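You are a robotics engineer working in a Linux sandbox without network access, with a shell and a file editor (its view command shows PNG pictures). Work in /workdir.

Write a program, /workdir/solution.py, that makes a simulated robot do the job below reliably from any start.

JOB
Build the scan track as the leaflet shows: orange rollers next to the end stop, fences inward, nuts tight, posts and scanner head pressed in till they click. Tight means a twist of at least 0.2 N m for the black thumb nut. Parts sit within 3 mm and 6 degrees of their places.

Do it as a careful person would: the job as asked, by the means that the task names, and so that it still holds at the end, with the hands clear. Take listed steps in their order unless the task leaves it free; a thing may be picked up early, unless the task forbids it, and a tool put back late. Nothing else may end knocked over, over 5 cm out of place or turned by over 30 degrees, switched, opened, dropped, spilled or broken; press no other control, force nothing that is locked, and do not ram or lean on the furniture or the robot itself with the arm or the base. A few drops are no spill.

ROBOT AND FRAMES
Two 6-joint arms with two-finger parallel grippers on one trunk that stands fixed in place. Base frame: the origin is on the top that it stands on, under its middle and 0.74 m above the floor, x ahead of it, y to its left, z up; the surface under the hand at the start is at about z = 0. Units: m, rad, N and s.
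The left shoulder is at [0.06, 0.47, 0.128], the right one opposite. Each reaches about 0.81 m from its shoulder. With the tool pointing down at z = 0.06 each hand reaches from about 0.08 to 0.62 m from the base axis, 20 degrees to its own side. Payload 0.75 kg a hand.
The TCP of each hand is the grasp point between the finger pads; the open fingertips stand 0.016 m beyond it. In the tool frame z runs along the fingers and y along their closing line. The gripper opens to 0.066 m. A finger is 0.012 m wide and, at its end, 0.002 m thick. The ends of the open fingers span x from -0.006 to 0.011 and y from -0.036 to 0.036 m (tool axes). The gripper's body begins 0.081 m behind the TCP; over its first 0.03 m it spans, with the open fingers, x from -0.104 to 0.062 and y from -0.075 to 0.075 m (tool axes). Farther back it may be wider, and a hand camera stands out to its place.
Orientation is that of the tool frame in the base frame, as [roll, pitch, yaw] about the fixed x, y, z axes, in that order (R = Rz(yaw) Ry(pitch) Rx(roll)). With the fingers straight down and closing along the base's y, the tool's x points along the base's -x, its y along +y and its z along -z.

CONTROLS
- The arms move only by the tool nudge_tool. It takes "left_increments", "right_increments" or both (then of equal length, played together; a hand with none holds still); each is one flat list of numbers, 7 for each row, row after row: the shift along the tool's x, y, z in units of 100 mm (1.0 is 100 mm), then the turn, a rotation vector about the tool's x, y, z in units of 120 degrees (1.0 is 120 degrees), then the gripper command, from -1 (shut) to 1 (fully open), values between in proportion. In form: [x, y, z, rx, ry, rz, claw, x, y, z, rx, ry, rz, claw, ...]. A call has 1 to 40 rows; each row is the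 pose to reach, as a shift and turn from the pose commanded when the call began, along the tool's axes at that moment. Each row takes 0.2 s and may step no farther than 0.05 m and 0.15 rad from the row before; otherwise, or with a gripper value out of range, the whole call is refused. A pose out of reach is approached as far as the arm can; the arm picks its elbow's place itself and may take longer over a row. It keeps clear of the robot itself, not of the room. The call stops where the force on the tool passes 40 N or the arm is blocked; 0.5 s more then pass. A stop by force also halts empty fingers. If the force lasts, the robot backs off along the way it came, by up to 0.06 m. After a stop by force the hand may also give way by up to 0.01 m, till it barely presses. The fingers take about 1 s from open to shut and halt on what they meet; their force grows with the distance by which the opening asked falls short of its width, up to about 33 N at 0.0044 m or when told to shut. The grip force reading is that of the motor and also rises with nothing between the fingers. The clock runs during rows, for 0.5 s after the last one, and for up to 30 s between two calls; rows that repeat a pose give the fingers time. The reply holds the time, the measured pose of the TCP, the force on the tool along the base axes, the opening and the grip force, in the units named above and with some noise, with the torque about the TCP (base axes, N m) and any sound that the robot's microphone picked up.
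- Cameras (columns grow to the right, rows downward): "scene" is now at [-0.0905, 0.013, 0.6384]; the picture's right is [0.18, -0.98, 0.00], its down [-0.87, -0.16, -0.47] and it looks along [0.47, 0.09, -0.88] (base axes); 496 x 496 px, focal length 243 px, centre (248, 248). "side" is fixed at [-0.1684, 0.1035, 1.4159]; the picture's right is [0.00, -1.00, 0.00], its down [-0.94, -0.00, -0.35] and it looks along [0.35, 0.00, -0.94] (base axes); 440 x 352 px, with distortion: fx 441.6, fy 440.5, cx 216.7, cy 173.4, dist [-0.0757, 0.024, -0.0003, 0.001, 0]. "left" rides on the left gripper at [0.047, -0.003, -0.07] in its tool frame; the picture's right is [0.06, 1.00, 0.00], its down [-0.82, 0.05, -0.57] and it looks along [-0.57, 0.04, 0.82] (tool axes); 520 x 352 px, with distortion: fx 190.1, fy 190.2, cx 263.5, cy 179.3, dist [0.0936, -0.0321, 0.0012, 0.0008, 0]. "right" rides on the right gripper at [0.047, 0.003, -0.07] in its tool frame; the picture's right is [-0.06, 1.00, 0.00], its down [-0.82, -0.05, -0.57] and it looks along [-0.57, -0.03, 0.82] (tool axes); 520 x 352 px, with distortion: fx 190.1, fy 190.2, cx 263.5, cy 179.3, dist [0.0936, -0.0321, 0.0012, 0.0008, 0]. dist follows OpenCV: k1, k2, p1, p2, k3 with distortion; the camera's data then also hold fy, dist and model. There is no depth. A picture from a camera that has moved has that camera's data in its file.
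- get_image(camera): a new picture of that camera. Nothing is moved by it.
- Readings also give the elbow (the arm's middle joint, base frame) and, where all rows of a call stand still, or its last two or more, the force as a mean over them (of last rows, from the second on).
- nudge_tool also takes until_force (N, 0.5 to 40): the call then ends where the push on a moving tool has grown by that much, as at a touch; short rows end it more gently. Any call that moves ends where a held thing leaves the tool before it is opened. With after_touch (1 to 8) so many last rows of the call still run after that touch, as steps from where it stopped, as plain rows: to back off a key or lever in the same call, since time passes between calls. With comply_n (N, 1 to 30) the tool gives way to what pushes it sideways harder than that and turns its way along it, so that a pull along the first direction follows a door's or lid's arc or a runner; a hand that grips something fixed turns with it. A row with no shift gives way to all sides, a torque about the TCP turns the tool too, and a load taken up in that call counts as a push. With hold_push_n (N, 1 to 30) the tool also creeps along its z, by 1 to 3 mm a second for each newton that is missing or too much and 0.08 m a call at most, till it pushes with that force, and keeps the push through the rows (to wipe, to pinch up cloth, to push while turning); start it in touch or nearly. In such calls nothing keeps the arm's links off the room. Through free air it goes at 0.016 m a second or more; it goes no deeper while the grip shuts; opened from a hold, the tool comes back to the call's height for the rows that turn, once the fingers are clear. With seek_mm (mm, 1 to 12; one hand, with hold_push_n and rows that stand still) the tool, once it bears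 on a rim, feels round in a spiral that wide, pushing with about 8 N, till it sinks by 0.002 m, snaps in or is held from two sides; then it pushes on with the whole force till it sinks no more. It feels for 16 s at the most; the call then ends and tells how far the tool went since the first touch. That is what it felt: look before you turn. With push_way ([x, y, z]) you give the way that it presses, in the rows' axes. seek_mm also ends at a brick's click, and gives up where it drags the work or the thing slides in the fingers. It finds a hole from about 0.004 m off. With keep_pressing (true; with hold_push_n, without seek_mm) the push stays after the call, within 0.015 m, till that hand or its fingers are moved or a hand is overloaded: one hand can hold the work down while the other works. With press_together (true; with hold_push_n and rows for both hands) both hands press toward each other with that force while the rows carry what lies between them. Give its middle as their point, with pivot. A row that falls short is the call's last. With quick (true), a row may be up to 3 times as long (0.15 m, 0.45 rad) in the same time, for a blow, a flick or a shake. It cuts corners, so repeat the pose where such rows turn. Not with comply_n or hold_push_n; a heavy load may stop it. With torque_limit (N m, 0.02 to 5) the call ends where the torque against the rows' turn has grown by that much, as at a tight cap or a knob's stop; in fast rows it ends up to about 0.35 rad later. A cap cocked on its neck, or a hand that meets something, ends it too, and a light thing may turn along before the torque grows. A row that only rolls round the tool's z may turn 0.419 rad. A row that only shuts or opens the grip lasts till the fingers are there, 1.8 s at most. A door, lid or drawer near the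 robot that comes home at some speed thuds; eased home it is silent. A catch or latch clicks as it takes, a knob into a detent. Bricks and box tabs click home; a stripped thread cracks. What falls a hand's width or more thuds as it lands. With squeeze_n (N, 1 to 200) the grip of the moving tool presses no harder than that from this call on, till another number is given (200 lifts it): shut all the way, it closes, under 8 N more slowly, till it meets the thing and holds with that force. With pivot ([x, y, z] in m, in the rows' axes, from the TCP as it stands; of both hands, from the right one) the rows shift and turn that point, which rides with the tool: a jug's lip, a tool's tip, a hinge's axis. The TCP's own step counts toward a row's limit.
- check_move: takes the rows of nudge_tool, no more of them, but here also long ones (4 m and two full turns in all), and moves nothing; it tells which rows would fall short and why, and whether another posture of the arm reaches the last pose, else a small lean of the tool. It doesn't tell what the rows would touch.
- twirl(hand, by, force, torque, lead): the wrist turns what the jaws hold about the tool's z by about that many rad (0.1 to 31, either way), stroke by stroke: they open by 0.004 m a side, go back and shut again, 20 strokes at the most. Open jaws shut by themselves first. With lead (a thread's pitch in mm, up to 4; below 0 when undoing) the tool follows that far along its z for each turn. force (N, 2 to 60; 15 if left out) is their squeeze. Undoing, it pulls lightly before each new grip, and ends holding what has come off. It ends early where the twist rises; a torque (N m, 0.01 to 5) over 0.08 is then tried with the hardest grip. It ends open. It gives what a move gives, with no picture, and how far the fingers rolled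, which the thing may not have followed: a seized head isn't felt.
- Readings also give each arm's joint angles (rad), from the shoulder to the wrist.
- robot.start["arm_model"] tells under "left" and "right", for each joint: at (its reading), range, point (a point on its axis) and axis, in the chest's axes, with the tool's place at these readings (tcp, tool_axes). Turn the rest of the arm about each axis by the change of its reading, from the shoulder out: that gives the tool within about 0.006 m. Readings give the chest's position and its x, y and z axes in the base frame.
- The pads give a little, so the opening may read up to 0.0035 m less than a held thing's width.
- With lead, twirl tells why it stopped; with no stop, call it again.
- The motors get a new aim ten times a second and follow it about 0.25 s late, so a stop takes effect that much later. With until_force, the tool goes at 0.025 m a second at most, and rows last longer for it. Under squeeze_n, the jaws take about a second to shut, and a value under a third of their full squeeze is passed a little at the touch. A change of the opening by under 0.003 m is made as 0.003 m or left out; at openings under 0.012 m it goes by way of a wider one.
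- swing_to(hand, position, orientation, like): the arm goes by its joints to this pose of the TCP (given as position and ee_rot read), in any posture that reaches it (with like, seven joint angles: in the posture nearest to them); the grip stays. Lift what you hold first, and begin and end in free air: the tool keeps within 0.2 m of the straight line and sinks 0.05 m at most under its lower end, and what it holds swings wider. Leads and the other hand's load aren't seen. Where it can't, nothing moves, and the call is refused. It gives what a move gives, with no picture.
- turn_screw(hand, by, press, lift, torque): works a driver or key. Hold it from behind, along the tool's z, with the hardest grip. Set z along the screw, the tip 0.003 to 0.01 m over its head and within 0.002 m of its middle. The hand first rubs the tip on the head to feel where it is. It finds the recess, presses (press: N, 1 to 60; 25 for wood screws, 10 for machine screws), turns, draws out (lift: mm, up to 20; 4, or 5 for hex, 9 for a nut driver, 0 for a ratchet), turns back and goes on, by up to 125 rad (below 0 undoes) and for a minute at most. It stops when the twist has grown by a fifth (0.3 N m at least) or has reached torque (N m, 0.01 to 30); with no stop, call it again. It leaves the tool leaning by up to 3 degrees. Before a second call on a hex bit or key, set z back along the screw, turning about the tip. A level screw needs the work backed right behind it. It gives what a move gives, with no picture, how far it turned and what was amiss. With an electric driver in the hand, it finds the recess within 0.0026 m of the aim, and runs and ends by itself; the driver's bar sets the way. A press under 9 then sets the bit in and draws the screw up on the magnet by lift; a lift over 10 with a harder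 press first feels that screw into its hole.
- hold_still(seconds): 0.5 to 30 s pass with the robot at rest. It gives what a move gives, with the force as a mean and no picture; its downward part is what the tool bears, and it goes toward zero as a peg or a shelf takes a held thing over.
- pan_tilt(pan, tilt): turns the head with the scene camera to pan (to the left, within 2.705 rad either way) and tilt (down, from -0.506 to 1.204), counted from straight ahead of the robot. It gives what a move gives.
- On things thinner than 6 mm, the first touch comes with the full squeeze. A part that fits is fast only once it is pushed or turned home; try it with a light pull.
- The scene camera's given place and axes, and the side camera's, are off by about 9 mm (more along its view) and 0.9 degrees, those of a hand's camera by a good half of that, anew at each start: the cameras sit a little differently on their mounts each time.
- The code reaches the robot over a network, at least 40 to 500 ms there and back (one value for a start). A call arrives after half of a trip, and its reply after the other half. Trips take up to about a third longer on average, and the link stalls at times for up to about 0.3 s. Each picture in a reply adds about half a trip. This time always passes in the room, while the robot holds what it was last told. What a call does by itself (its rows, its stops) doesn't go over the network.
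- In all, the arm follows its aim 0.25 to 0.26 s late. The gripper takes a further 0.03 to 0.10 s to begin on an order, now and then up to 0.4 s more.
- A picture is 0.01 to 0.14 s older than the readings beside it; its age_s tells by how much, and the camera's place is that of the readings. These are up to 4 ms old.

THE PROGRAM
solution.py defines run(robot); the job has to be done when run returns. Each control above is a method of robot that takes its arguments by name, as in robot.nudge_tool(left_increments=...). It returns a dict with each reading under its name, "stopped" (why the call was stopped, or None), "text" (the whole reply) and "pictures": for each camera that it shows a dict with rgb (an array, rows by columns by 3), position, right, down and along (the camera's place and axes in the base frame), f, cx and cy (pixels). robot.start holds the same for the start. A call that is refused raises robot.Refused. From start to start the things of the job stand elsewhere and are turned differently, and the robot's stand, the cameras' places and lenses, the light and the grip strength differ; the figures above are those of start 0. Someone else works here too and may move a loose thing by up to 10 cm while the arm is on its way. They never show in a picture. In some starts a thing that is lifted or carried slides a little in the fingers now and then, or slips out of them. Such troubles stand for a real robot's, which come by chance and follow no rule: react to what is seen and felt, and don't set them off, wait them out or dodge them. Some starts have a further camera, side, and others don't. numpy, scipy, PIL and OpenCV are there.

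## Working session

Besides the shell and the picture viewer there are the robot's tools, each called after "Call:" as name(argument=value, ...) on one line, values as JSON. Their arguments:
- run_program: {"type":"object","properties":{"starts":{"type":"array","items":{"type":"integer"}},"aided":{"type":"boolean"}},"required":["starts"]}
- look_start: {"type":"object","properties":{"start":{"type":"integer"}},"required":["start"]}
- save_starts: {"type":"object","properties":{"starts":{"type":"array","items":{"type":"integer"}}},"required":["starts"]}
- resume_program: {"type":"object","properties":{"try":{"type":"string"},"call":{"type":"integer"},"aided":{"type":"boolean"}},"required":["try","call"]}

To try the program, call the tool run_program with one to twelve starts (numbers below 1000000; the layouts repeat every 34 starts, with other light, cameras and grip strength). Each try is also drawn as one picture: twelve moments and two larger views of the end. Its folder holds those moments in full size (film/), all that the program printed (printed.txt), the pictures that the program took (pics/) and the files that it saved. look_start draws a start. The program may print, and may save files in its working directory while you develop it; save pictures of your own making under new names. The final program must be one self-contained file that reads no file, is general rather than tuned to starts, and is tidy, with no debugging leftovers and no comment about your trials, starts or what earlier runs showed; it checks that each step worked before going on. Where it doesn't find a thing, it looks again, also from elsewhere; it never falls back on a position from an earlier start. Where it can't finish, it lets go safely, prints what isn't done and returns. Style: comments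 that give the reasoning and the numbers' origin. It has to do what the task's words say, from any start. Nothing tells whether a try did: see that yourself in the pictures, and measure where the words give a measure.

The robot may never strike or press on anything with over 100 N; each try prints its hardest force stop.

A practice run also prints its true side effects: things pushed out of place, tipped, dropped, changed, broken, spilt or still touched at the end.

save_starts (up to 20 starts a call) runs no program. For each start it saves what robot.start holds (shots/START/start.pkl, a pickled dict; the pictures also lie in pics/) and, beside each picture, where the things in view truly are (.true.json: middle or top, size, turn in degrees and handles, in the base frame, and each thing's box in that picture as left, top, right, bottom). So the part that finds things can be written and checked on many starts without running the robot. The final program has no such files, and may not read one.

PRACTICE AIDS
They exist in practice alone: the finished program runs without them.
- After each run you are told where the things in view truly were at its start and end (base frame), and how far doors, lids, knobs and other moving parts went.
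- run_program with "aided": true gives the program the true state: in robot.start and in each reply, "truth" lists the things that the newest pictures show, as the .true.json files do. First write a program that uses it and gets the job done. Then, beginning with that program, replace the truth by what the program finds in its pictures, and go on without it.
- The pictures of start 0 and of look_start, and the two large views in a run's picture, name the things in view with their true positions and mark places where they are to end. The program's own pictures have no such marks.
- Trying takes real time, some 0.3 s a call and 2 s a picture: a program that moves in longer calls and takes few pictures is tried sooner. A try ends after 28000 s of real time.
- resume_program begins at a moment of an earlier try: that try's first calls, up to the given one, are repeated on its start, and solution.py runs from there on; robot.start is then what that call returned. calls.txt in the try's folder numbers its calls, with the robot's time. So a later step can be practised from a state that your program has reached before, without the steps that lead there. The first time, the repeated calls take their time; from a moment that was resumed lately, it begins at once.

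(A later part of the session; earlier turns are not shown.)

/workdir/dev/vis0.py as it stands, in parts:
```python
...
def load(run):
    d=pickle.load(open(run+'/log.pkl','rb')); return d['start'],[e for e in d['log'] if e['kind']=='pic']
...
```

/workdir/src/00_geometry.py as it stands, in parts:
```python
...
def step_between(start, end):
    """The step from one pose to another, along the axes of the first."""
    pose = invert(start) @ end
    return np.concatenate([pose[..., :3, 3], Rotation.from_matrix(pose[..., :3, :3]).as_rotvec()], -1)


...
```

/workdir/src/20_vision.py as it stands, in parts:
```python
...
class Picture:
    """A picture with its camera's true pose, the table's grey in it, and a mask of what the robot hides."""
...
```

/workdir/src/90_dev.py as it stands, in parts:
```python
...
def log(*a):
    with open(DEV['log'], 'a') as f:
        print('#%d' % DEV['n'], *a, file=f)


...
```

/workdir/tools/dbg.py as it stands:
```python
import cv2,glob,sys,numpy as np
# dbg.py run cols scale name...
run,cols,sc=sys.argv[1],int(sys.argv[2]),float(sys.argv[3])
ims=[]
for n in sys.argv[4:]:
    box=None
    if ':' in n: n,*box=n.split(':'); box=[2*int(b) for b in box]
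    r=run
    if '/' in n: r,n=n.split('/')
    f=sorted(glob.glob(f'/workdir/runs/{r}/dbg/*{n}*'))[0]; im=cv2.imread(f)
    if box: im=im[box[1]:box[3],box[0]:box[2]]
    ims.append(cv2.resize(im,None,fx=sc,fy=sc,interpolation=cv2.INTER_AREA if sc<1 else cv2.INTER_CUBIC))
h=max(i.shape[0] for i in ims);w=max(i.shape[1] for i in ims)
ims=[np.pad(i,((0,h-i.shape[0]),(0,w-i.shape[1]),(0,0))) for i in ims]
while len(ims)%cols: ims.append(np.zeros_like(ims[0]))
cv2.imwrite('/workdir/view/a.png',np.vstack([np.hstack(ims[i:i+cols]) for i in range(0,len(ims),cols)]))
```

View /workdir/view/a.png

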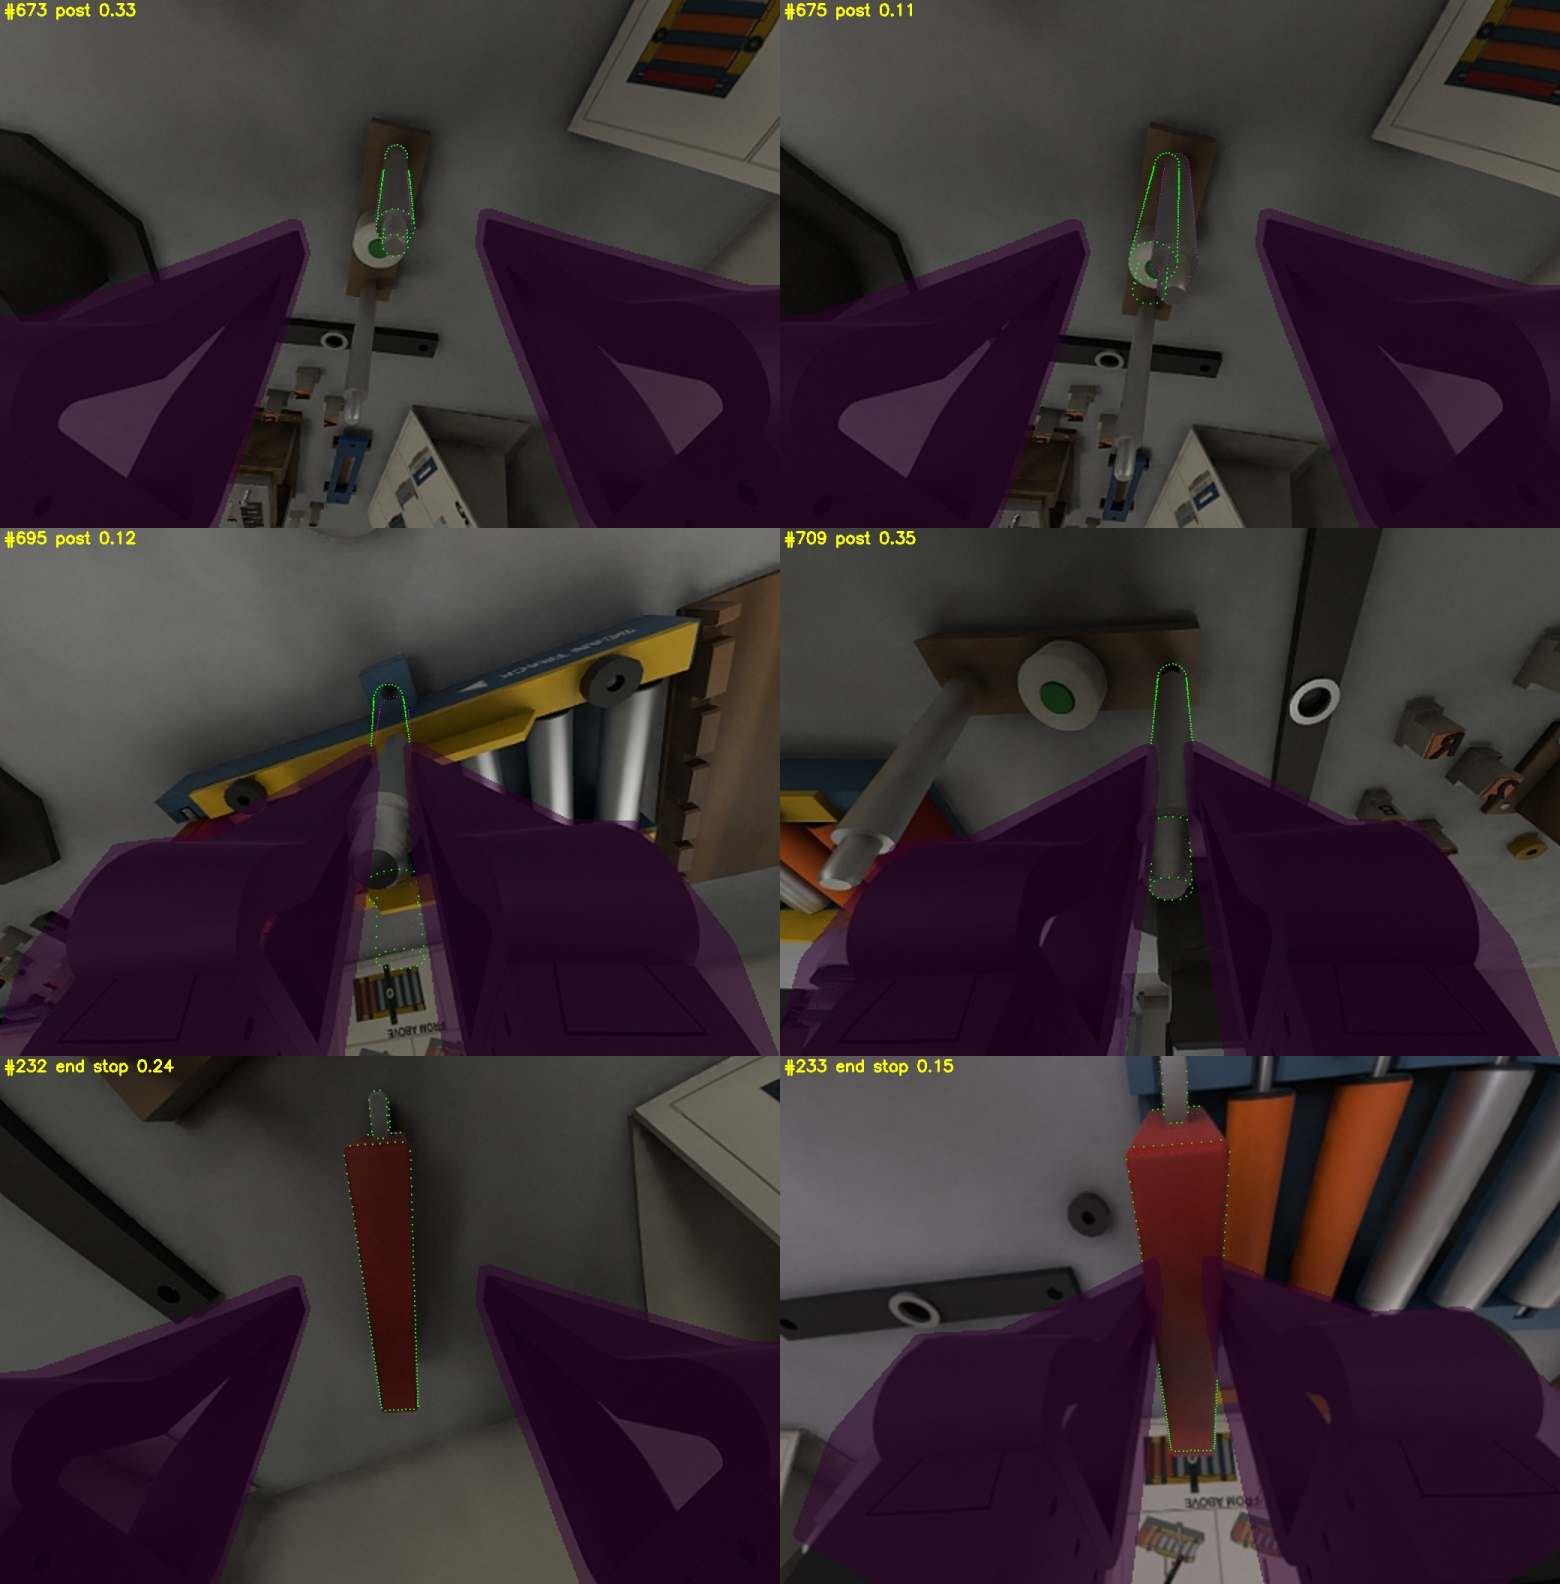

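```bash
cd /workdir && cat >> dev/h.py <<'EOF'
def load_cases(run,keep=lambda c:True):
    C=[]
    with open(f'/workdir/runs/{run}/cases.pkl','rb') as f:
        while True:
            try: C.append(pickle.load(f))
            except EOFError: break
    C=[c for c in C if keep(c)]; want={c['n'] for c in C}; D={}
    with open(f'/workdir/runs/{run}/log.pkl','rb') as f:
        n=-1
        while True:
            try: name,kw,r=pickle.load(f); n+=1
            except EOFError: break
            if n in want: D[n]=r['pictures'][kw['camera']]
    for c in C: c['data']=D[c['n']]; c['run']=run
    return C
def case_pic(c):
    p=Picture(dict(c['data'],rgb=cv2.imdecode(c['data']['rgb'],1)),c['camera'],c['grey']); p.hidden=cv2.imdecode(c['hidden'],0)>0
    return p,globals()[c['kind']],[(globals()[a].shape,b) for a,b in c['others']]
def firsts(C):
    seen=set(); return [c for c in C if not((c['n'],c['kind']) in seen or seen.add((c['n'],c['kind'])))]
def s6(s): return '[%.1f %.1f %.1f|%.1f %.1f %.1f]'%(*s[:3],*np.degrees(s[3:]))
def bright(im,top=99.5): return np.clip(255*(im/np.percentile(im,top))**.8,0,255).astype(np.uint8)
EOF
cat > dev/t_cases.py <<'EOF'
from h import *
import collections
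S=collections.defaultdict(list)
for run in sys.argv[1:]:
    for c in firsts(load_cases(run)): S[c['kind'],c['by']].append(np.r_[c['support'],np.abs(step_between(c['prior'],c['pose']))*[1,1,1,57,57,57]])
for k,v in sorted(S.items()):
    v=np.array(v); print('%-6s %-9s n%3d'%(*k,len(v)),'p5',np.percentile(v[:,:3],5,axis=0),'med',np.median(v[:,:3],0),'moved med',np.median(v[:,3:],0).round(1),'max',v[:,3:].max(0).round(1))
EOF
python3 dev/t_cases.py 015_start0 015_start2 015_start5 015_start8; sed -n '/CHECKPOINT post/,$p' runs/015_start0/dev.log | grep -v "fit frame\|pick \|down 1[26]" | cut -c1-175 | head -100
```

```text
BEAM   see_held  n  7 p5 [0.35 0.41 0.45] med [0.36 0.42 0.47] moved med [0.1 0.  0.4 0.1 0.4 0. ] max [0.7 1.4 1.  0.3 1.2 0.2]
BEAM   see_lying n  3 p5 [0.23 0.35 0.3 ] med [0.33 0.41 0.31] moved med [0.3 0.5 0.9 0.  0.1 0.1] max [0.9 0.6 0.9 0.  0.2 0.3]
FRAME  run       n 68 p5 [0.4  0.47 0.49] med [0.47 0.54 0.55] moved med [0.6 0.7 0.5 0.1 0.1 0.1] max [33.9 17.3 26.6  3.5  7.4  4.4]
FRAME  see_frame n173 p5 [0.31 0.41 0.36] med [0.43 0.54 0.51] moved med [0.2 0.2 0.1 0.  0.  0. ] max [1.2 1.8 1.  0.2 0.2 0.5]
HEAD   see_held  n 10 p5 [0.53 0.4  0.39] med [0.56 0.49 0.4 ] moved med [0.3 0.2 0.1 0.2 0.1 0.1] max [3.9 1.1 0.2 0.9 0.4 0.2]
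HEAD   see_lying n  2 p5 [0.48 0.36 0.28] med [0.48 0.38 0.31] moved med [0.7 1.1 0.5 0.1 0.  0. ] max [1.4 1.8 0.5 0.1 0.  0. ]
NUT    see_held  n 22 p5 [0.47 0.46 0.45] med [0.56 0.6  0.56] moved med [0.4 0.2 0.6 0.1 0.5 0. ] max [4.2 1.4 2.8 0.5 6.7 0. ]
NUT    see_lying n 58 p5 [0.49 0.49 0.44] med [0.57 0.62 0.54] moved med [0.3 0.2 0.3 0.  0.  0. ] max [1.9 1.7 1.3 0.1 0.1 0. ]
ORANGE see_held  n 17 p5 [0.34 0.5  0.39] med [0.42 0.59 0.59] moved med [0.2 0.  0.2 0.  0.2 0.1] max [1.1 0.8 2.4 0.1 4.1 0.3]
ORANGE see_lying n 24 p5 [0.4  0.6  0.53] med [0.48 0.66 0.6 ] moved med [0.4 0.5 0.4 0.  0.2 0.1] max [1.5 1.8 2.  0.  0.7 0.3]
POST   see_held  n 12 p5 [0.27 0.2  0.22] med [0.37 0.45 0.31] moved med [2.2 0.6 0.9 0.5 1.1 0. ] max [11.8  2.7  3.1  2.1  5.6  0.2]
POST   see_lying n 26 p5 [0.12 0.18 0.18] med [0.45 0.36 0.3 ] moved med [0.7 0.6 0.2 0.1 0.1 0. ] max [ 8.7 18.2  2.3  0.2  0.2  0. ]
RAIL   see_held  n 13 p5 [0.44 0.46 0.55] med [0.5  0.6  0.64] moved med [0.5 0.3 0.7 0.2 0.4 0.2] max [1.9 0.9 2.9 1.  0.7 0.6]
RAIL   see_lying n 21 p5 [0.51 0.53 0.58] med [0.58 0.63 0.64] moved med [0.9 0.3 0.7 0.1 0.1 0.1] max [2.1 2.2 3.9 0.3 0.3 0.7]
STEEL  see_held  n 40 p5 [0.42 0.48 0.53] med [0.69 0.56 0.65] moved med [0.2 0.  0.3 0.  0.2 0.1] max [2.6 0.8 3.3 0.1 4.3 0.5]
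STEEL  see_lying n 60 p5 [0.51 0.42 0.49] med [0.71 0.55 0.6 ] moved med [0.3 0.3 0.6 0.  0.1 0.1] max [1.9 2.3 3.  0.  0.4 0.4]
STOP   see_held  n  8 p5 [0.49 0.25 0.15] med [0.56 0.43 0.55] moved med [0.5 2.  1.1 0.8 0.3 0.2] max [1.  3.2 4.3 2.2 0.8 0.5]
STOP   see_lying n 12 p5 [0.48 0.12 0.19] med [0.59 0.4  0.4 ] moved med [0.4 0.4 0.6 0.1 0.1 0.2] max [2.6 1.1 2.2 0.4 0.3 3.2]
#645 CHECKPOINT post real 1652 s
#645 PLAN post left cost 11.1 final True (465.9 -118.2 104.8|yaw 120.7 tilt 135.2) (246.6 302.7 117.7|yaw 120.3 tilt 135.1)
#648   fit post (467.0 -118.1 21.5|yaw -179.2 tilt 0.2) moved [-1.2 0.3 1.7|0.2 -0.1 0.0] sd [0.4 0.5 0.3|0.3 0.2 2.5] score 0.27 [0.47 0.46 0.27] col 0.04
#648   fit post (467.2 -118.3 21.6|yaw -179.2 tilt 0.8) moved [-1.3 0.5 1.9|1.0 0.3 0.0] sd [0.4 0.5 0.3|0.7 0.4 4.0] score 0.32 [0.47 0.47 0.32] col 0.04
#651   fit post (467.4 -118.8 21.3|yaw -179.2 tilt 0.1) moved [-0.4 0.7 -0.2|0.1 0.1 0.0] sd [0.3 0.4 0.2|0.3 0.2 2.5] score 0.33 [0.46 0.44 0.33] col 0.03
#651   fit post (467.1 -118.3 21.3|yaw -179.1 tilt 0.1) moved [-0.1 0.3 -0.2|0.2 0.1 0.0] sd [0.3 0.5 0.2|0.6 0.4 4.0] score 0.33 [0.47 0.43 0.33] col 0.02
#655   closed 14.5 32.8 [-1.3 -1.1 -0.5|-0.1 -0.5 -0.0] [-1.06  2.49  0.55]
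#656   lifted 14.5 [-4.6  5.6 -2.5]
#658   fit post (250.6 307.3 71.2|yaw -59.2 tilt 1.8) moved [-1.8 0.8 -1.2|0.6 0.2 0.1] sd [0.9 0.1 0.2|0.1 0.6 0.9] score 0.35 [0.35 0.48 0.42] col 0.46
#658   fit post (250.6 307.4 71.1|yaw -59.2 tilt 1.9) moved [-1.9 0.8 -1.3|0.6 0.0 0.1] sd [0.9 0.1 0.2|0.1 0.6 2.7] score 0.38 [0.38 0.48 0.45] col 0.46
#661   over [ 0.18 -0.35 -0.32] [-0.3 -1.6  0.7]
#664   down 8.0 [0.14 0.77 7.83] [0.5 0.8 1.8]
#665   down 4.0 [ 0.9  -0.05  4.56] [ 0.7 -0.7  1.8]
#666   down 0.0 [ 1.1  -0.46  1.29] [1.1 0.3 3.8]
#667   down -4.0 [ 2.69 -2.4   1.16] [-0.5  1.4  8.1]
#668   fit post (246.1 302.9 33.8|yaw -60.1 tilt 1.3) moved [-2.7 -0.7 0.1|-0.6 2.2 -0.2] sd [0.9 0.1 0.2|0.1 0.6 0.9] score 0.40 [0.4  0.53 0.44] col 0.42
#668   fit post (246.0 303.0 33.8|yaw -60.1 tilt 1.4) moved [-2.8 -0.7 0.2|-0.6 2.4 -0.2] sd [0.9 0.1 0.2|0.1 0.6 2.7] score 0.40 [0.4  0.54 0.44] col 0.43
#668   misfit 1.6 0.7
#673   fit post (245.5 303.8 34.7|yaw -179.8 tilt 0.0) moved [0.1 -0.9 1.6|0.0 0.1 0.0] sd [0.6 1.0 0.3|0.3 0.2 1.5] score 0.25 [0.52 0.5  0.25] col 0.16
#673   fit post (245.6 303.5 35.3|yaw -179.8 tilt 1.1) moved [-0.0 -0.7 2.2|1.0 0.6 -0.0] sd [1.0 1.8 0.4|1.1 0.7 4.0] score 0.29 [0.52 0.5  0.29] col 0.16
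#673   misfit 1.0 1.6
#673 RESULT post [0.1 -0.9 1.6|0.0 0.1 0.0]
#673 PLAN post left cost 0.0 final True (242.8 301.1 165.6|yaw 30.2 tilt 179.9) (242.8 301.1 165.6|yaw 30.2 tilt 179.9)
#675   fit post (245.9 302.6 33.4|yaw -179.9 tilt 0.2) moved [0.6 0.2 0.2|-0.0 -0.2 -0.0] sd [0.5 0.5 1.3|0.3 0.3 1.5] score 0.33 [0.49 0.52 0.33] col 0.26
#675   fit post (245.8 302.7 34.6|yaw -179.9 tilt 0.5) moved [0.8 0.1 1.5|0.0 -0.4 0.0] sd [0.7 0.7 2.8|0.4 0.4 4.0] score 0.32 [0.51 0.54 0.32] col 0.26
#677   fit post (245.8 302.5 33.5|yaw -179.9 tilt 0.3) moved [-0.0 -0.1 0.2|-0.0 -0.0 -0.0] sd [0.5 0.4 1.2|0.2 0.2 1.5] score 0.34 [0.45 0.47 0.34] col 0.16
#677   fit post (243.0 301.5 34.7|yaw -179.9 tilt 1.8) moved [2.8 0.9 1.3|0.5 -1.6 -0.0] sd [1.5 0.8 2.0|0.4 0.7 4.0] score 0.34 [0.41 0.45 0.34] col 0.23
#682   press [ 0.41 -0.73 -0.22] [ 0.5 -0.6 10.3] 8.8
#683   press [ 0.21 -1.03 -0.15] [ 0.83 -0.24 13.48] 8.8
#684 TEXT nudge_tool heard: snap
#684   press [-0.19  0.18 -1.13] [ 0.45  0.01 15.7 ] 8.8
#688 CHECKPOINT post real 1760 s
#688 PLAN post right cost 1.2 final True (467.6 -242.2 104.2|yaw 105.8 tilt 165.3) (246.6 90.7 118.2|yaw -104.9 tilt 165.0)
#691   fit post (468.5 -243.8 19.2|yaw -179.2 tilt 0.3) moved [-0.9 2.1 -0.1|-0.0 0.1 -0.0] sd [0.3 0.9 0.8|0.3 0.2 2.5] score 0.29 [0.51 0.35 0.29] col 0.06
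#691   fit post (468.6 -244.2 19.2|yaw -179.2 tilt 0.2) moved [-1.0 2.4 -0.0|0.1 0.1 0.0] sd [0.3 0.9 1.2|0.6 0.2 4.0] score 0.28 [0.5  0.31 0.28] col 0.07
#693   fit post (468.5 -243.7 19.1|yaw -179.2 tilt 0.3) moved [0.0 -0.2 -0.0|-0.1 -0.0 0.0] sd [0.2 0.7 0.6|0.3 0.1 2.5] score 0.27 [0.53 0.31 0.27] col 0.02
#693   fit post (468.4 -243.3 18.9|yaw -179.2 tilt 0.7) moved [0.1 -0.6 -0.3|-0.4 -0.1 -0.0] sd [0.3 0.8 0.8|0.6 0.2 4.0] score 0.28 [0.53 0.32 0.28] col 0.02
#697   closed 14.5 33.0 [-0.3 0.5 0.1|0.1 -0.0 0.2] [-0.69  0.2   2.15]
#698   lifted 14.5 [ 0.1  0.4 -3.2]
#700   fit post (248.3 90.4 58.4|yaw 74.2 tilt 0.5) moved [-1.1 1.2 1.3|-0.2 -0.3 -0.0] sd [0.4 0.1 0.3|0.1 0.3 0.8] score 0.31 [0.43 0.64 0.31] col 0.08
#700   fit post (248.3 90.3 58.5|yaw 74.2 tilt 0.4) moved [-1.1 1.2 1.4|-0.2 -0.4 -0.0] sd [0.4 0.1 0.3|0.1 0.3 2.4] score 0.33 [0.43 0.65 0.33] col 0.08
#704   over [ 0.17 -0.55  0.95] [-3.  -7.  -2.1]
#707   down 8.0 [-0.25 -0.48  7.48] [ 2.3  5.7 -0.6]
#708   down 4.0 [ 0.11 -1.17  1.61] [-2.7 -6.   0.7]
#709   down 0.0 [ 0.29 -0.83  2.01] [2.7 6.8 0.7]
#710   down -4.0 [0.4  2.07 1.41] [-1.  -3.8  7.4]
#711   fit post (246.9 90.4 34.3|yaw 75.3 tilt 1.0) moved [-2.7 0.5 0.6|0.4 1.8 0.0] sd [0.3 0.1 0.2|0.1 0.3 0.8] score 0.30 [0.52 0.63 0.3 ] col 0.07
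#711   fit post (246.9 90.3 34.3|yaw 75.3 tilt 1.1) moved [-2.7 0.5 0.6|0.4 1.8 0.0] sd [0.3 0.1 0.3|0.1 0.3 2.4] score 0.30 [0.52 0.63 0.3 ] col 0.07
#711   misfit 1.4 3.3
#716   fit post (247.1 90.6 33.2|yaw -179.8 tilt 0.2) moved [-0.2 -0.2 2.3|0.2 0.1 -0.0] sd [0.2 0.5 0.9|0.3 0.2 1.5] score 0.35 [0.53 0.46 0.35] col 0.10
#716   fit post (246.9 89.6 36.0|yaw -179.8 tilt 0.8) moved [0.1 0.7 5.1|-0.4 0.2 -0.0] sd [0.3 0.6 1.5|0.5 0.2 4.0] score 0.32 [0.57 0.46 0.32] col 0.10
#716   misfit 0.5 2.3
#716 RESULT post [-0.2 -0.2 2.3|0.2 0.1 -0.0]
#716 PLAN post left cost 0.0 final True (243.9 89.5 163.4|yaw 0.2 tilt 179.6) (243.9 89.5 163.4|yaw 0.2 tilt 179.6)
#719   fit post (246.4 91.6 31.1|yaw -179.8 tilt 0.2) moved [0.4 0.6 0.2|0.2 0.0 0.0] sd [0.6 0.6 1.4|0.3 0.3 1.5] score 0.30 [0.37 0.39 0.3 ] col 0.63
#719   fit post (246.8 91.0 32.7|yaw -179.8 tilt 0.2) moved [0.0 1.2 1.9|0.5 0.0 -0.0] sd [0.7 0.6 3.0|0.3 0.4 4.0] score 0.29 [0.39 0.46 0.29] col 0.63
#721   fit post (246.5 90.7 31.4|yaw -179.9 tilt 0.0) moved [-0.4 -0.9 0.2|0.2 0.1 0.0] sd [0.5 0.4 1.3|0.2 0.3 1.5] score 0.30 [0.37 0.3  0.3 ] col 0.52
#721   fit post (252.1 89.2 29.3|yaw 180.0 tilt 7.6) moved [-6.0 0.6 -2.0|2.8 -6.9 0.0] sd [3.4 3.2 3.1|1.5 1.6 4.0] score 0.16 [0.16 0.25 0.28] col 0.97
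#728   press [ 0.19 -0.4  -0.12] [ 0.4 -1.1  7.5] 14.5
#729   press [ 0.76 -1.12 -0.46] [ 1.48 -2.33 11.98] 14.5
#730 TEXT nudge_tool heard: snap
#730   press [ 0.28 -0.32 -1.64] [ 1.12 -1.35 14.91] 14.5
#734 CHECKPOINT beam real 1881 s
#734 PLAN beam right cost 10.4 final True (399.9 -157.5 18.1|yaw -83.9 tilt 145.2) (246.9 155.4 164.1|yaw 90.0 tilt 144.6)
#737   fit beam (403.4 -196.4 -0.7|yaw -84.3 tilt 0.2) moved [-0.9 -0.5 -0.7|0.0 -0.0 -0.3] sd [0.4 0.1 0.6|0.4 0.4 0.1] score 0.22 [0.22 0.46 0.31] col 0.51
#737   fit beam (403.9 -197.5 -2.2|yaw -84.4 tilt 2.7) moved [0.3 -0.1 -2.2|2.0 -2.1 -0.3] sd [0.2 0.4 0.7|2.1 0.8 0.1] score 0.35 [0.35 0.35 0.35] col 0.50
#740   fit beam (403.5 -197.2 -1.4|yaw -84.5 tilt 2.6) moved [-0.3 -0.3 0.9|0.0 0.2 -0.1] sd [0.1 0.1 0.4|0.4 0.3 0.1] score 0.34 [0.4  0.34 0.39] col 0.63
#740   fit beam (403.9 -197.2 -1.6|yaw -84.5 tilt 4.3) moved [-0.3 0.0 0.6|2.3 0.6 -0.2] sd [0.2 0.3 0.5|1.6 0.5 0.1] score 0.36 [0.36 0.37 0.37] col 0.64
#744   closed 31.2 33.0 [0.9 0.2 -1.2|-0.1 -0.0 0.2] [ 3.44  4.2  -0.58]
#745   lifted 31.2 [-0.4  0.1 -2.5]
#748   fit beam (246.8 197.0 168.4|yaw -90.0 tilt 1.4) moved [-0.7 1.4 -0.8|0.3 -0.7 -0.2] sd [0.1 0.1 0.3|0.6 0.2 0.1] score 0.36 [0.36 0.43 0.46] col 0.54
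#748   fit beam (246.8 197.1 168.3|yaw -89.9 tilt 1.5) moved [-0.8 1.4 -1.0|0.4 -0.8 -0.1] sd [0.1 0.1 0.3|0.8 0.2 0.1] score 0.36 [0.36 0.43 0.47] col 0.54
#751   over [ 0.15 -0.9  -0.74] [ 2.2  2.4 -2.4]
#754   down 8.0 [ 0.27  1.8  17.54] [ 2.6 -0.1 11.3]
#756   fit beam (245.7 195.8 169.9|yaw -89.9 tilt 0.4) moved [0.0 0.1 0.4|-0.0 0.4 -0.1] sd [0.1 0.1 0.3|0.6 0.3 0.1] score 0.35 [0.35 0.41 0.44] col 0.53
#756   fit beam (245.7 195.8 169.9|yaw -89.9 tilt 0.4) moved [0.1 0.1 0.4|0.0 0.4 -0.1] sd [0.1 0.1 0.3|0.8 0.3 0.1] score 0.35 [0.35 0.41 0.45] col 0.53
#760   over [ 0.74 -0.18 -0.18] [-3.4 -6.4 -2.5]
#763   down 8.0 [ 0.01 -1.15 16.48] [-1.8 -7.5  5.7]
#765   fit beam (245.5 197.1 174.6|yaw -89.6 tilt 1.6) moved [0.0 0.0 1.0|-0.1 1.2 0.0] sd [0.1 0.1 0.3|0.6 0.2 0.1] score 0.37 [0.37 0.41 0.47] col 0.50
#765   fit beam (245.4 197.1 174.5|yaw -89.5 tilt 1.5) moved [0.0 -0.0 0.9|-0.2 1.1 0.0] sd [0.1 0.1 0.3|0.8 0.3 0.1] score 0.36 [0.36 0.41 0.45] col 0.50
#769   over [-0.66 -0.9   1.43] [ 0.3 -0.5 -2.2]
#772   down 8.0 [-0.47  3.14 18.46] [ 1.2  1.5 10. ]
#774   fit beam (247.4 197.0 174.4|yaw -89.7 tilt 0.7) moved [-0.0 -0.1 -0.3|-0.2 -0.1 0.0] sd [0.1 0.1 0.3|0.6 0.2 0.1] score 0.37 [0.37 0.41 0.48] col 0.50
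#774   fit beam (247.4 197.0 174.4|yaw -89.7 tilt 1.0) moved [-0.0 -0.2 -0.3|-0.8 -0.1 0.0] sd [0.1 0.1 0.3|0.9 0.2 0.1] score 0.35 [0.35 0.42 0.45] col 0.50
#778   over [-0.04  0.49  0.12] [-4.7 -5.9 -3. ]
#781   down 8.0 [ 0.58  2.31 18.35] [1.5 3.7 8.7]
#783   fit beam (249.1 197.0 173.2|yaw -89.8 tilt 0.5) moved [-0.1 -0.0 -0.0|-0.2 0.1 -0.0] sd [0.1 0.1 0.3|0.6 0.2 0.1] score 0.36 [0.36 0.42 0.47] col 0.49
#783   fit beam (249.1 197.0 173.2|yaw -89.8 tilt 0.8) moved [-0.1 -0.1 -0.0|-0.5 0.0 -0.0] sd [0.1 0.1 0.3|0.8 0.2 0.1] score 0.35 [0.35 0.42 0.45] col 0.49
#786   over [-0.59 -0.13  0.17] [4.4 8.6 0.4]
#789   down 8.0 [-0.24  1.55 18.33] [2.5 3.9 9.9]
#791   fit beam (246.0 196.7 175.3|yaw -89.9 tilt 0.9) moved [0.1 -0.0 0.4|-0.1 0.4 -0.0] sd [0.1 0.1 0.3|0.6 0.2 0.1] score 0.35 [0.35 0.43 0.46] col 0.47
#791   fit beam (246.0 196.7 175.3|yaw -89.9 tilt 1.0) moved [0.1 -0.0 0.4|-0.2 0.4 -0.0] sd [0.1 0.1 0.3|0.8 0.2 0.1] score 0.35 [0.35 0.42 0.45] col 0.47
#795   over [-0.12 -0.35  0.75] [3.9 8.8 0.9]
#798   down 8.0 [ 0.62 -1.38  5.29] [1.3 1.7 0.5]
#799   down 4.0 [ 0.81 -0.75  4.14] [ 0.4 -1.5  2. ]
#800   down 0.0 [ 0.99 -0.48  1.85] [ 0.8 -1.5  6.7]
#801   fit beam (246.1 194.4 147.9|yaw -89.7 tilt 1.4) moved [-0.1 0.0 0.3|0.1 0.6 -0.0] sd [0.1 0.1 0.3|0.6 0.2 0.1] score 0.39 [0.39 0.44 0.52] col 0.48
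#801   fit beam (246.1 194.4 147.9|yaw -89.7 tilt 1.4) moved [-0.1 0.0 0.3|0.2 0.6 -0.0] sd [0.1 0.1 0.3|0.8 0.2 0.1] score 0.39 [0.39 0.44 0.52] col 0.48
#801   misfit 2.2 3.6
#806   fit beam (247.0 196.0 145.1|yaw -89.8 tilt 0.5) moved [0.1 -0.6 -0.9|0.0 0.1 -0.1] sd [0.2 0.1 0.5|0.4 0.4 0.1] score 0.30 [0.33 0.41 0.3 ] col 0.74
```

```bash
cd /workdir && sed -n '/^#806 RESULT/,$p' runs/015_start0/dev.log | grep -v "fit frame\|pick \|^  " | cut -c1-175 | awk '!/fit/ || !s[$1]++' | head -50; grep -A3 "STOPPED\|TEXT" runs/015_start0/dev.log | tail -22 | grep "^#" | cut -c1-300
```

```text
#806 RESULT beam [0.1 -0.6 -0.9|0.0 0.1 -0.1]
#806 CHECKPOINT scanner head real 2076 s
#806 PLAN scanner head right cost 12.1 final True (465.8 -183.3 37.0|yaw -104.3 tilt 134.8) (246.8 192.4 179.5|yaw -105.0 tilt 134.6)
#808   fit scanner head (468.2 -181.6 20.0|yaw -179.2 tilt 0.4) moved [-1.4 1.8 0.5|-0.1 0.0 -0.0] sd [0.2 0.5 0.3|0.3 0.3 2.5] score 0.35 [0.49 0.4  0.35] col 0.86
#811   fit scanner head (468.2 -182.0 20.5|yaw -179.2 tilt 0.4) moved [-0.1 0.4 0.5|0.0 -0.0 -0.0] sd [0.2 0.4 0.2|0.3 0.3 2.5] score 0.27 [0.48 0.36 0.27] col 0.84
#815   closed 40.3 33.2 [-0.7 0.3 -0.1|0.1 -0.3 -0.2] [-1.88 -1.05  0.79]
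#816   lifted 40.3 [ 0.1 -0.4 -2.4]
#818   fit scanner head (245.1 193.8 199.4|yaw 75.9 tilt 0.6) moved [-3.9 1.0 0.1|-0.0 0.1 0.1] sd [0.3 0.2 0.1|0.3 0.3 0.9] score 0.41 [0.54 0.41 0.41] col 0.85
#821   over [ 0.58  0.59 -0.18] [3.2 9.6 1.9]
#822   down 14.0 [ 0.47 -0.94 17.51] [2.5 9.2 2.5]
#823   down 10.0 [ 0.61 -0.28 17.35] [1.7 1.8 9.6]
#825   fit scanner head (248.7 196.0 193.3|yaw 75.1 tilt 0.4) moved [-0.1 0.1 0.1|-0.1 0.0 -0.0] sd [0.3 0.2 0.1|0.4 0.3 0.9] score 0.40 [0.56 0.52 0.4 ] col 0.87
#827   over [0.64 0.28 0.12] [3.9 9.8 1.8]
#828   down 14.0 [ 0.46 -0.04 17.96] [3.9 8.3 2.6]
#829   down 10.0 [ 0.83  2.02 17.62] [2.3 2.9 9.5]
#831   fit scanner head (248.0 196.3 192.6|yaw 75.4 tilt 1.0) moved [0.1 0.0 -0.0|0.0 -0.1 0.0] sd [0.3 0.2 0.1|0.4 0.3 0.9] score 0.40 [0.53 0.4  0.41] col 0.87
#835   over [ 0.75 -0.29  0.33] [-0.5  0.9  0. ]
#836   down 14.0 [ 1.76  2.17 17.74] [0.7 0.6 6.6]
#837   down 10.0 [ 1.21  0.49 17.71] [3.  8.5 1.9]
#838   down 6.0 [ 1.56  2.61 17.86] [0.9 0.7 7.8]
#840   fit scanner head (249.0 198.1 188.4|yaw 75.2 tilt 0.7) moved [-0.2 -0.1 0.1|-0.0 0.1 -0.0] sd [0.3 0.1 0.1|0.3 0.3 0.9] score 0.40 [0.54 0.55 0.4 ] col 0.89
#843   over [ 0.11 -0.55 -0.42] [-1.5 -2.1 -0.1]
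#844   down 14.0 [ 1.   -0.44 17.81] [ 2.4 10.5  1.1]
#845   down 10.0 [ 1.22  0.14 17.66] [1.9 3.  8.9]
#846   down 6.0 [ 1.24 -0.72 17.51] [-1.9 -5.1  3.7]
#848   fit scanner head (250.8 197.8 191.4|yaw 75.6 tilt 1.3) moved [0.6 0.2 -0.1|0.0 -0.4 0.0] sd [0.3 0.2 0.1|0.4 0.3 0.9] score 0.40 [0.56 0.4  0.4 ] col 0.83
#852   over [0.08 0.77 1.11] [3.1 6.9 1.3]
#853   down 14.0 [ 0.43 -0.3  17.72] [ 3.5 10.   0.3]
#854   down 10.0 [ 1.14  0.63 17.37] [1.6 0.4 7.8]
#855   down 6.0 [ 0.84  0.35 17.32] [0.9 2.1 8.9]
#857   fit scanner head (247.9 196.9 189.8|yaw 75.3 tilt 0.0) moved [-0.5 -0.2 0.2|-0.3 0.4 -0.1] sd [0.3 0.1 0.1|0.3 0.3 0.9] score 0.39 [0.55 0.58 0.39] col 0.88
#859   over [ 0.2  -0.66 -1.12] [1.9 7.6 1.4]
#860   down 14.0 [ 0.29 -0.15 16.17] [3.7 7.  2. ]
#861   down 10.0 [-0.18  0.08 15.59] [-0.3 -5.4 10.4]
#863   fit scanner head (245.6 195.3 189.0|yaw 75.7 tilt 1.5) moved [-0.0 1.1 0.1|0.9 -0.1 0.2] sd [0.3 0.1 0.1|0.3 0.3 0.9] score 0.42 [0.61 0.53 0.42] col 0.88
#865   over [ 0.21 -0.4  -0.26] [2.4 8.8 1.5]
#866   down 14.0 [ 0.47  1.49 17.7 ] [1.1 3.  8. ]
#867   down 10.0 [ 1.03  1.07 17.3 ] [-0.8 -0.9  8.4]
#868   down 6.0 [ 0.84  1.25 17.38] [0.  1.4 9.5]
#870   fit scanner head (247.9 195.7 188.5|yaw 75.4 tilt 0.1) moved [0.3 -0.6 0.0|-0.4 -0.2 -0.1] sd [0.3 0.2 0.1|0.3 0.3 0.9] score 0.41 [0.59 0.47 0.41] col 0.87
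#872   over [-0.56  0.41 -0.23] [3.3 9.3 0.6]
#873   down 14.0 [-0.43 -0.48 17.04] [3.4 7.6 1.1]
#874   down 10.0 [ 0.48 -0.41 15.78] [-0.4 -2.6 10.4]
#876   fit scanner head (244.2 196.6 187.4|yaw 75.6 tilt 0.6) moved [0.3 0.2 -0.1|0.2 -0.2 0.0] sd [0.3 0.2 0.1|0.3 0.3 0.9] score 0.41 [0.6  0.45 0.41] col 0.88
#880   over [ 1.59 -0.55  2.06] [-2.7 -8.  -2.5]
#881   down 14.0 [ 2.42 -0.03 17.89] [3.5 8.5 3.6]
#882   down 10.0 [ 1.28  0.61 17.63] [3.2 7.6 4.1]
#883   down 6.0 [ 1.18  2.41 17.56] [ 1.  -0.9  8. ]
#885   fit scanner head (248.2 198.8 187.5|yaw 75.2 tilt 0.3) moved [-0.2 -0.4 0.2|-0.4 0.0 -0.1] sd [0.3 0.2 0.1|0.4 0.3 0.9] score 0.39 [0.59 0.53 0.39] col 0.86
#888   over [ 0.24 -0.21 -0.13] [ 3.5  7.4 -0.7]
#534   tighten 2.735 0.34 23.0
#535   tighten 2.745 0.34 23.0
#630 STOPPED nudge_tool stopped in row 4 (left hand): the torque grew by the amount asked; the commanded pose is now the measured one
#630   stroke 38.4 False -0.24 23.0 [ 0.9 -1.2 -0.4]
#631   tighten -2.365 0.32 23.0
#632   tighten -2.339 0.25 23.0
#684 TEXT nudge_tool heard: snap
#684   press [-0.19  0.18 -1.13] [ 0.45  0.01 15.7 ] 8.8
#688 CHECKPOINT post real 1760 s
#688 PLAN post right cost 1.2 final True (467.6 -242.2 104.2|yaw 105.8 tilt 165.3) (246.6 90.7 118.2|yaw -104.9 tilt 165.0)
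#730 TEXT nudge_tool heard: snap
#730   press [ 0.28 -0.32 -1.64] [ 1.12 -1.35 14.91] 14.5
#734 CHECKPOINT beam real 1881 s
#734 PLAN beam right cost 10.4 final True (399.9 -157.5 18.1|yaw -83.9 tilt 145.2) (246.9 155.4 164.1|yaw 90.0 tilt 144.6)
#896 TEXT nudge_tool right hand out of reach, approached as far as the arm can: row 33 (row 33: joint 5 at its end (1 is at the shoulder); short by 0.025 m and 0.07 rad)
#896 Traceback (most recent call last):
```

View /workdir/runs/015_start0/film.png

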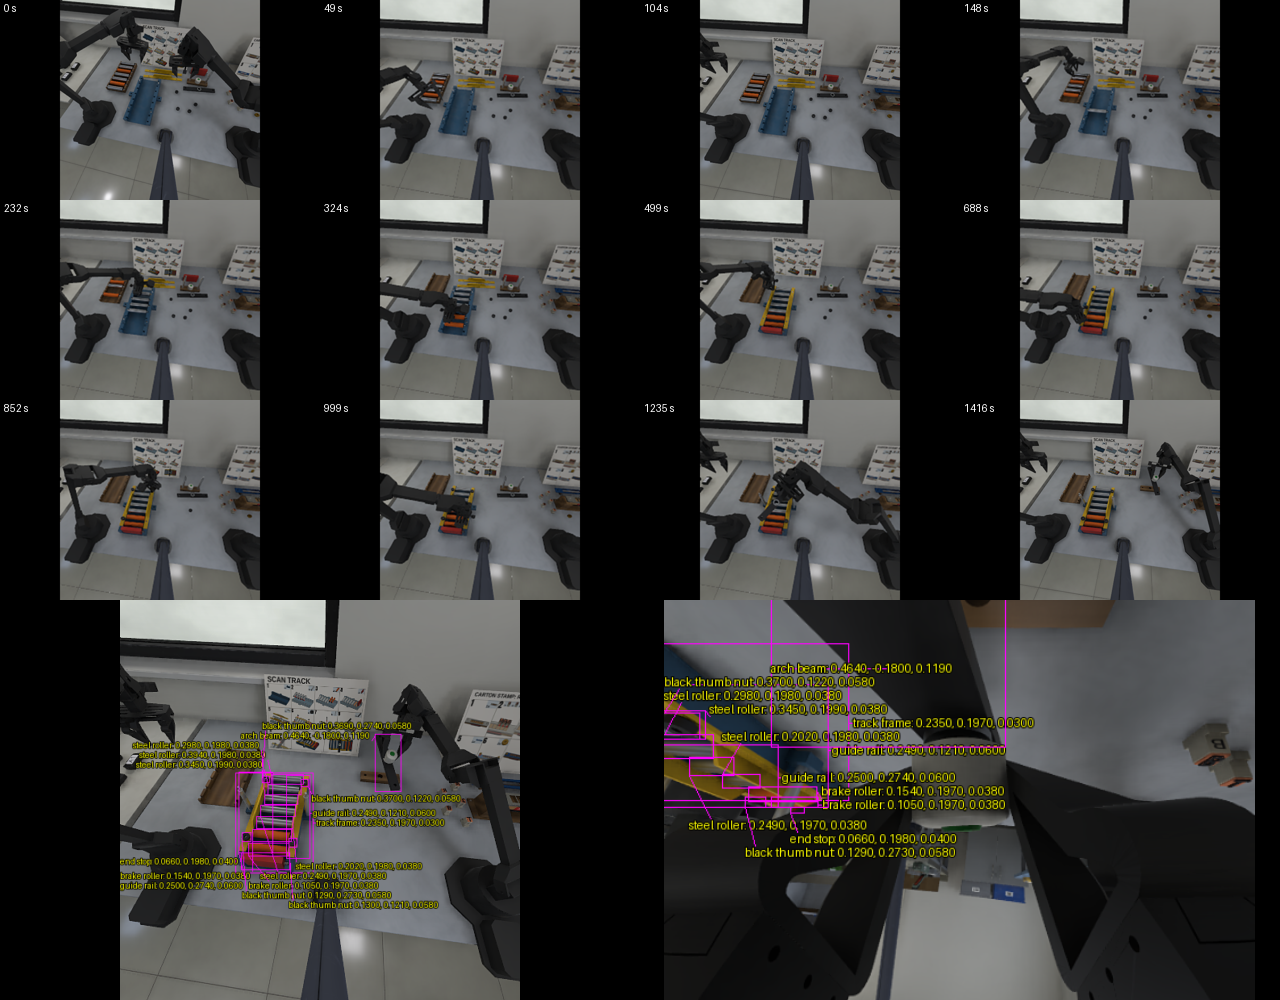

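```bash
cd /workdir && sed -n '/^#888 /,$p' runs/015_start0/dev.log | grep "^#" | cut -c1-175; python3 tools/dbg.py 015_start0 2 0.75 0737_beam_0 0756_beam_0 0806_beam_0 0818_head_0 0863_head_0 0885_head_0
```

```text
#888   over [ 0.24 -0.21 -0.13] [ 3.5  7.4 -0.7]
#889   down 14.0 [-2.33  0.3  14.82] [2.5 6.8 2.4]
#890   down 10.0 [-2.44  0.21 12.48] [-0.9 -2.4  5.8]
#891   down 6.0 [-2.59  0.11  8.3 ] [-1.8 -4.2  9. ]
#892   down 2.0 [-2.65  0.29  8.14] [ -4.2 -11.6   5.6]
#893   down -2.0 [-2.23  0.61  7.52] [-3.  -4.2 12.3]
#894 TROUBLE the scanner head does not go into its seat
#896 TEXT nudge_tool right hand out of reach, approached as far as the arm can: row 33 (row 33: joint 5 at its end (1 is at the shoulder); short by 0.025 m and 0.07 rad)
#896 Traceback (most recent call last):
#896 END real 2401 s
```

View /workdir/view/a.png

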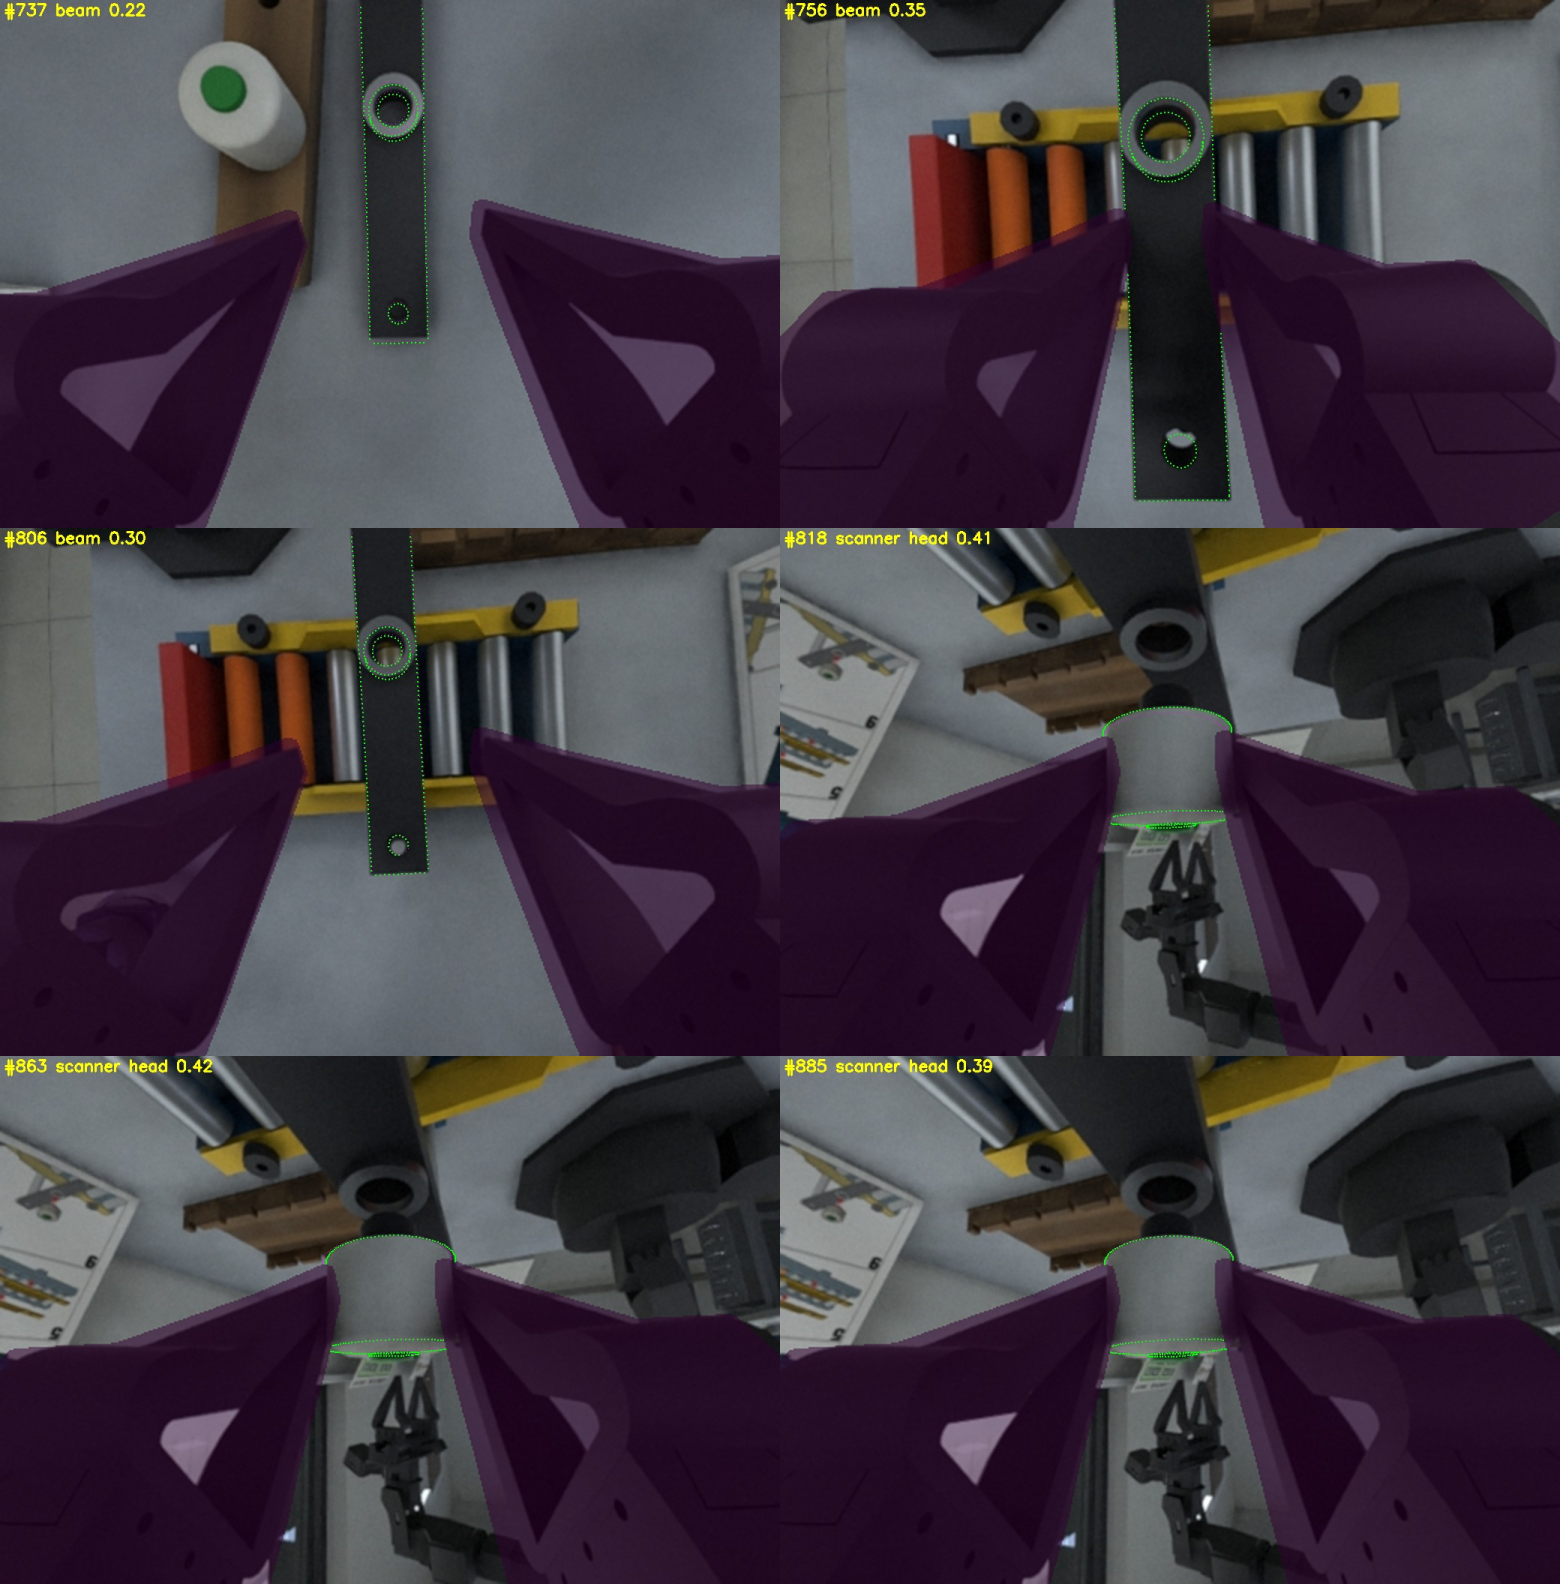

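```bash
cd /workdir && cat > tools/raw.py <<'EOF'
# raw.py cols scale run/n:x0:y0:x1:y1 ... -> view/a.png (brightened raw crops with pixel ticks)
import sys,pickle,cv2,numpy as np
cols,sc=int(sys.argv[1]),int(sys.argv[2]); req=[]
for a in sys.argv[3:]:
    n,*box=a.split(':')
    if '/' in n: run,n=n.split('/')
    req.append((run,int(n),[int(b) for b in box] or [0,0,9999,9999]))
D={}
for run in {r[0] for r in req}:
    want={r[1] for r in req if r[0]==run}; f=open(f'/workdir/runs/{run}/log.pkl','rb')
    for n in range(max(want)+1):
        name,kw,r=pickle.load(f)
        if n in want: D[run,n]=cv2.imdecode(r['pictures'][kw['camera']]['rgb'],1)[...,::-1]
ims=[]
for run,n,(x0,y0,x1,y1) in req:
    im=D[run,n][y0:y1,x0:x1].astype(float); im=np.clip(255*(im/np.percentile(im,99.5))**.7,0,255).astype(np.uint8)
    im=cv2.resize(im,None,fx=sc,fy=sc,interpolation=cv2.INTER_CUBIC); cv2.putText(im,str(n),(3,16),0,.6,(0,255,255),2); ims.append(im)
h=max(i.shape[0] for i in ims);w=max(i.shape[1] for i in ims)
ims=[np.pad(i,((0,h-i.shape[0]),(0,w-i.shape[1]),(0,0))) for i in ims]
while len(ims)%cols: ims.append(np.zeros_like(ims[0]))
cv2.imwrite('/workdir/view/a.png',np.vstack([np.hstack(ims[i:i+cols]) for i in range(0,len(ims),cols)]))
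EOF
python3 tools/raw.py 3 4 015_start0/756:200:35:320:135 818:195:40:315:140 885:195:60:315:160 658:200:0:320:100 648:200:20:320:120 648:200:130:320:230 015_start5/233:200:0:320:100 015_start8/709:20:160:140:260 709:200:170:320:270
```

```text
(no output)
```

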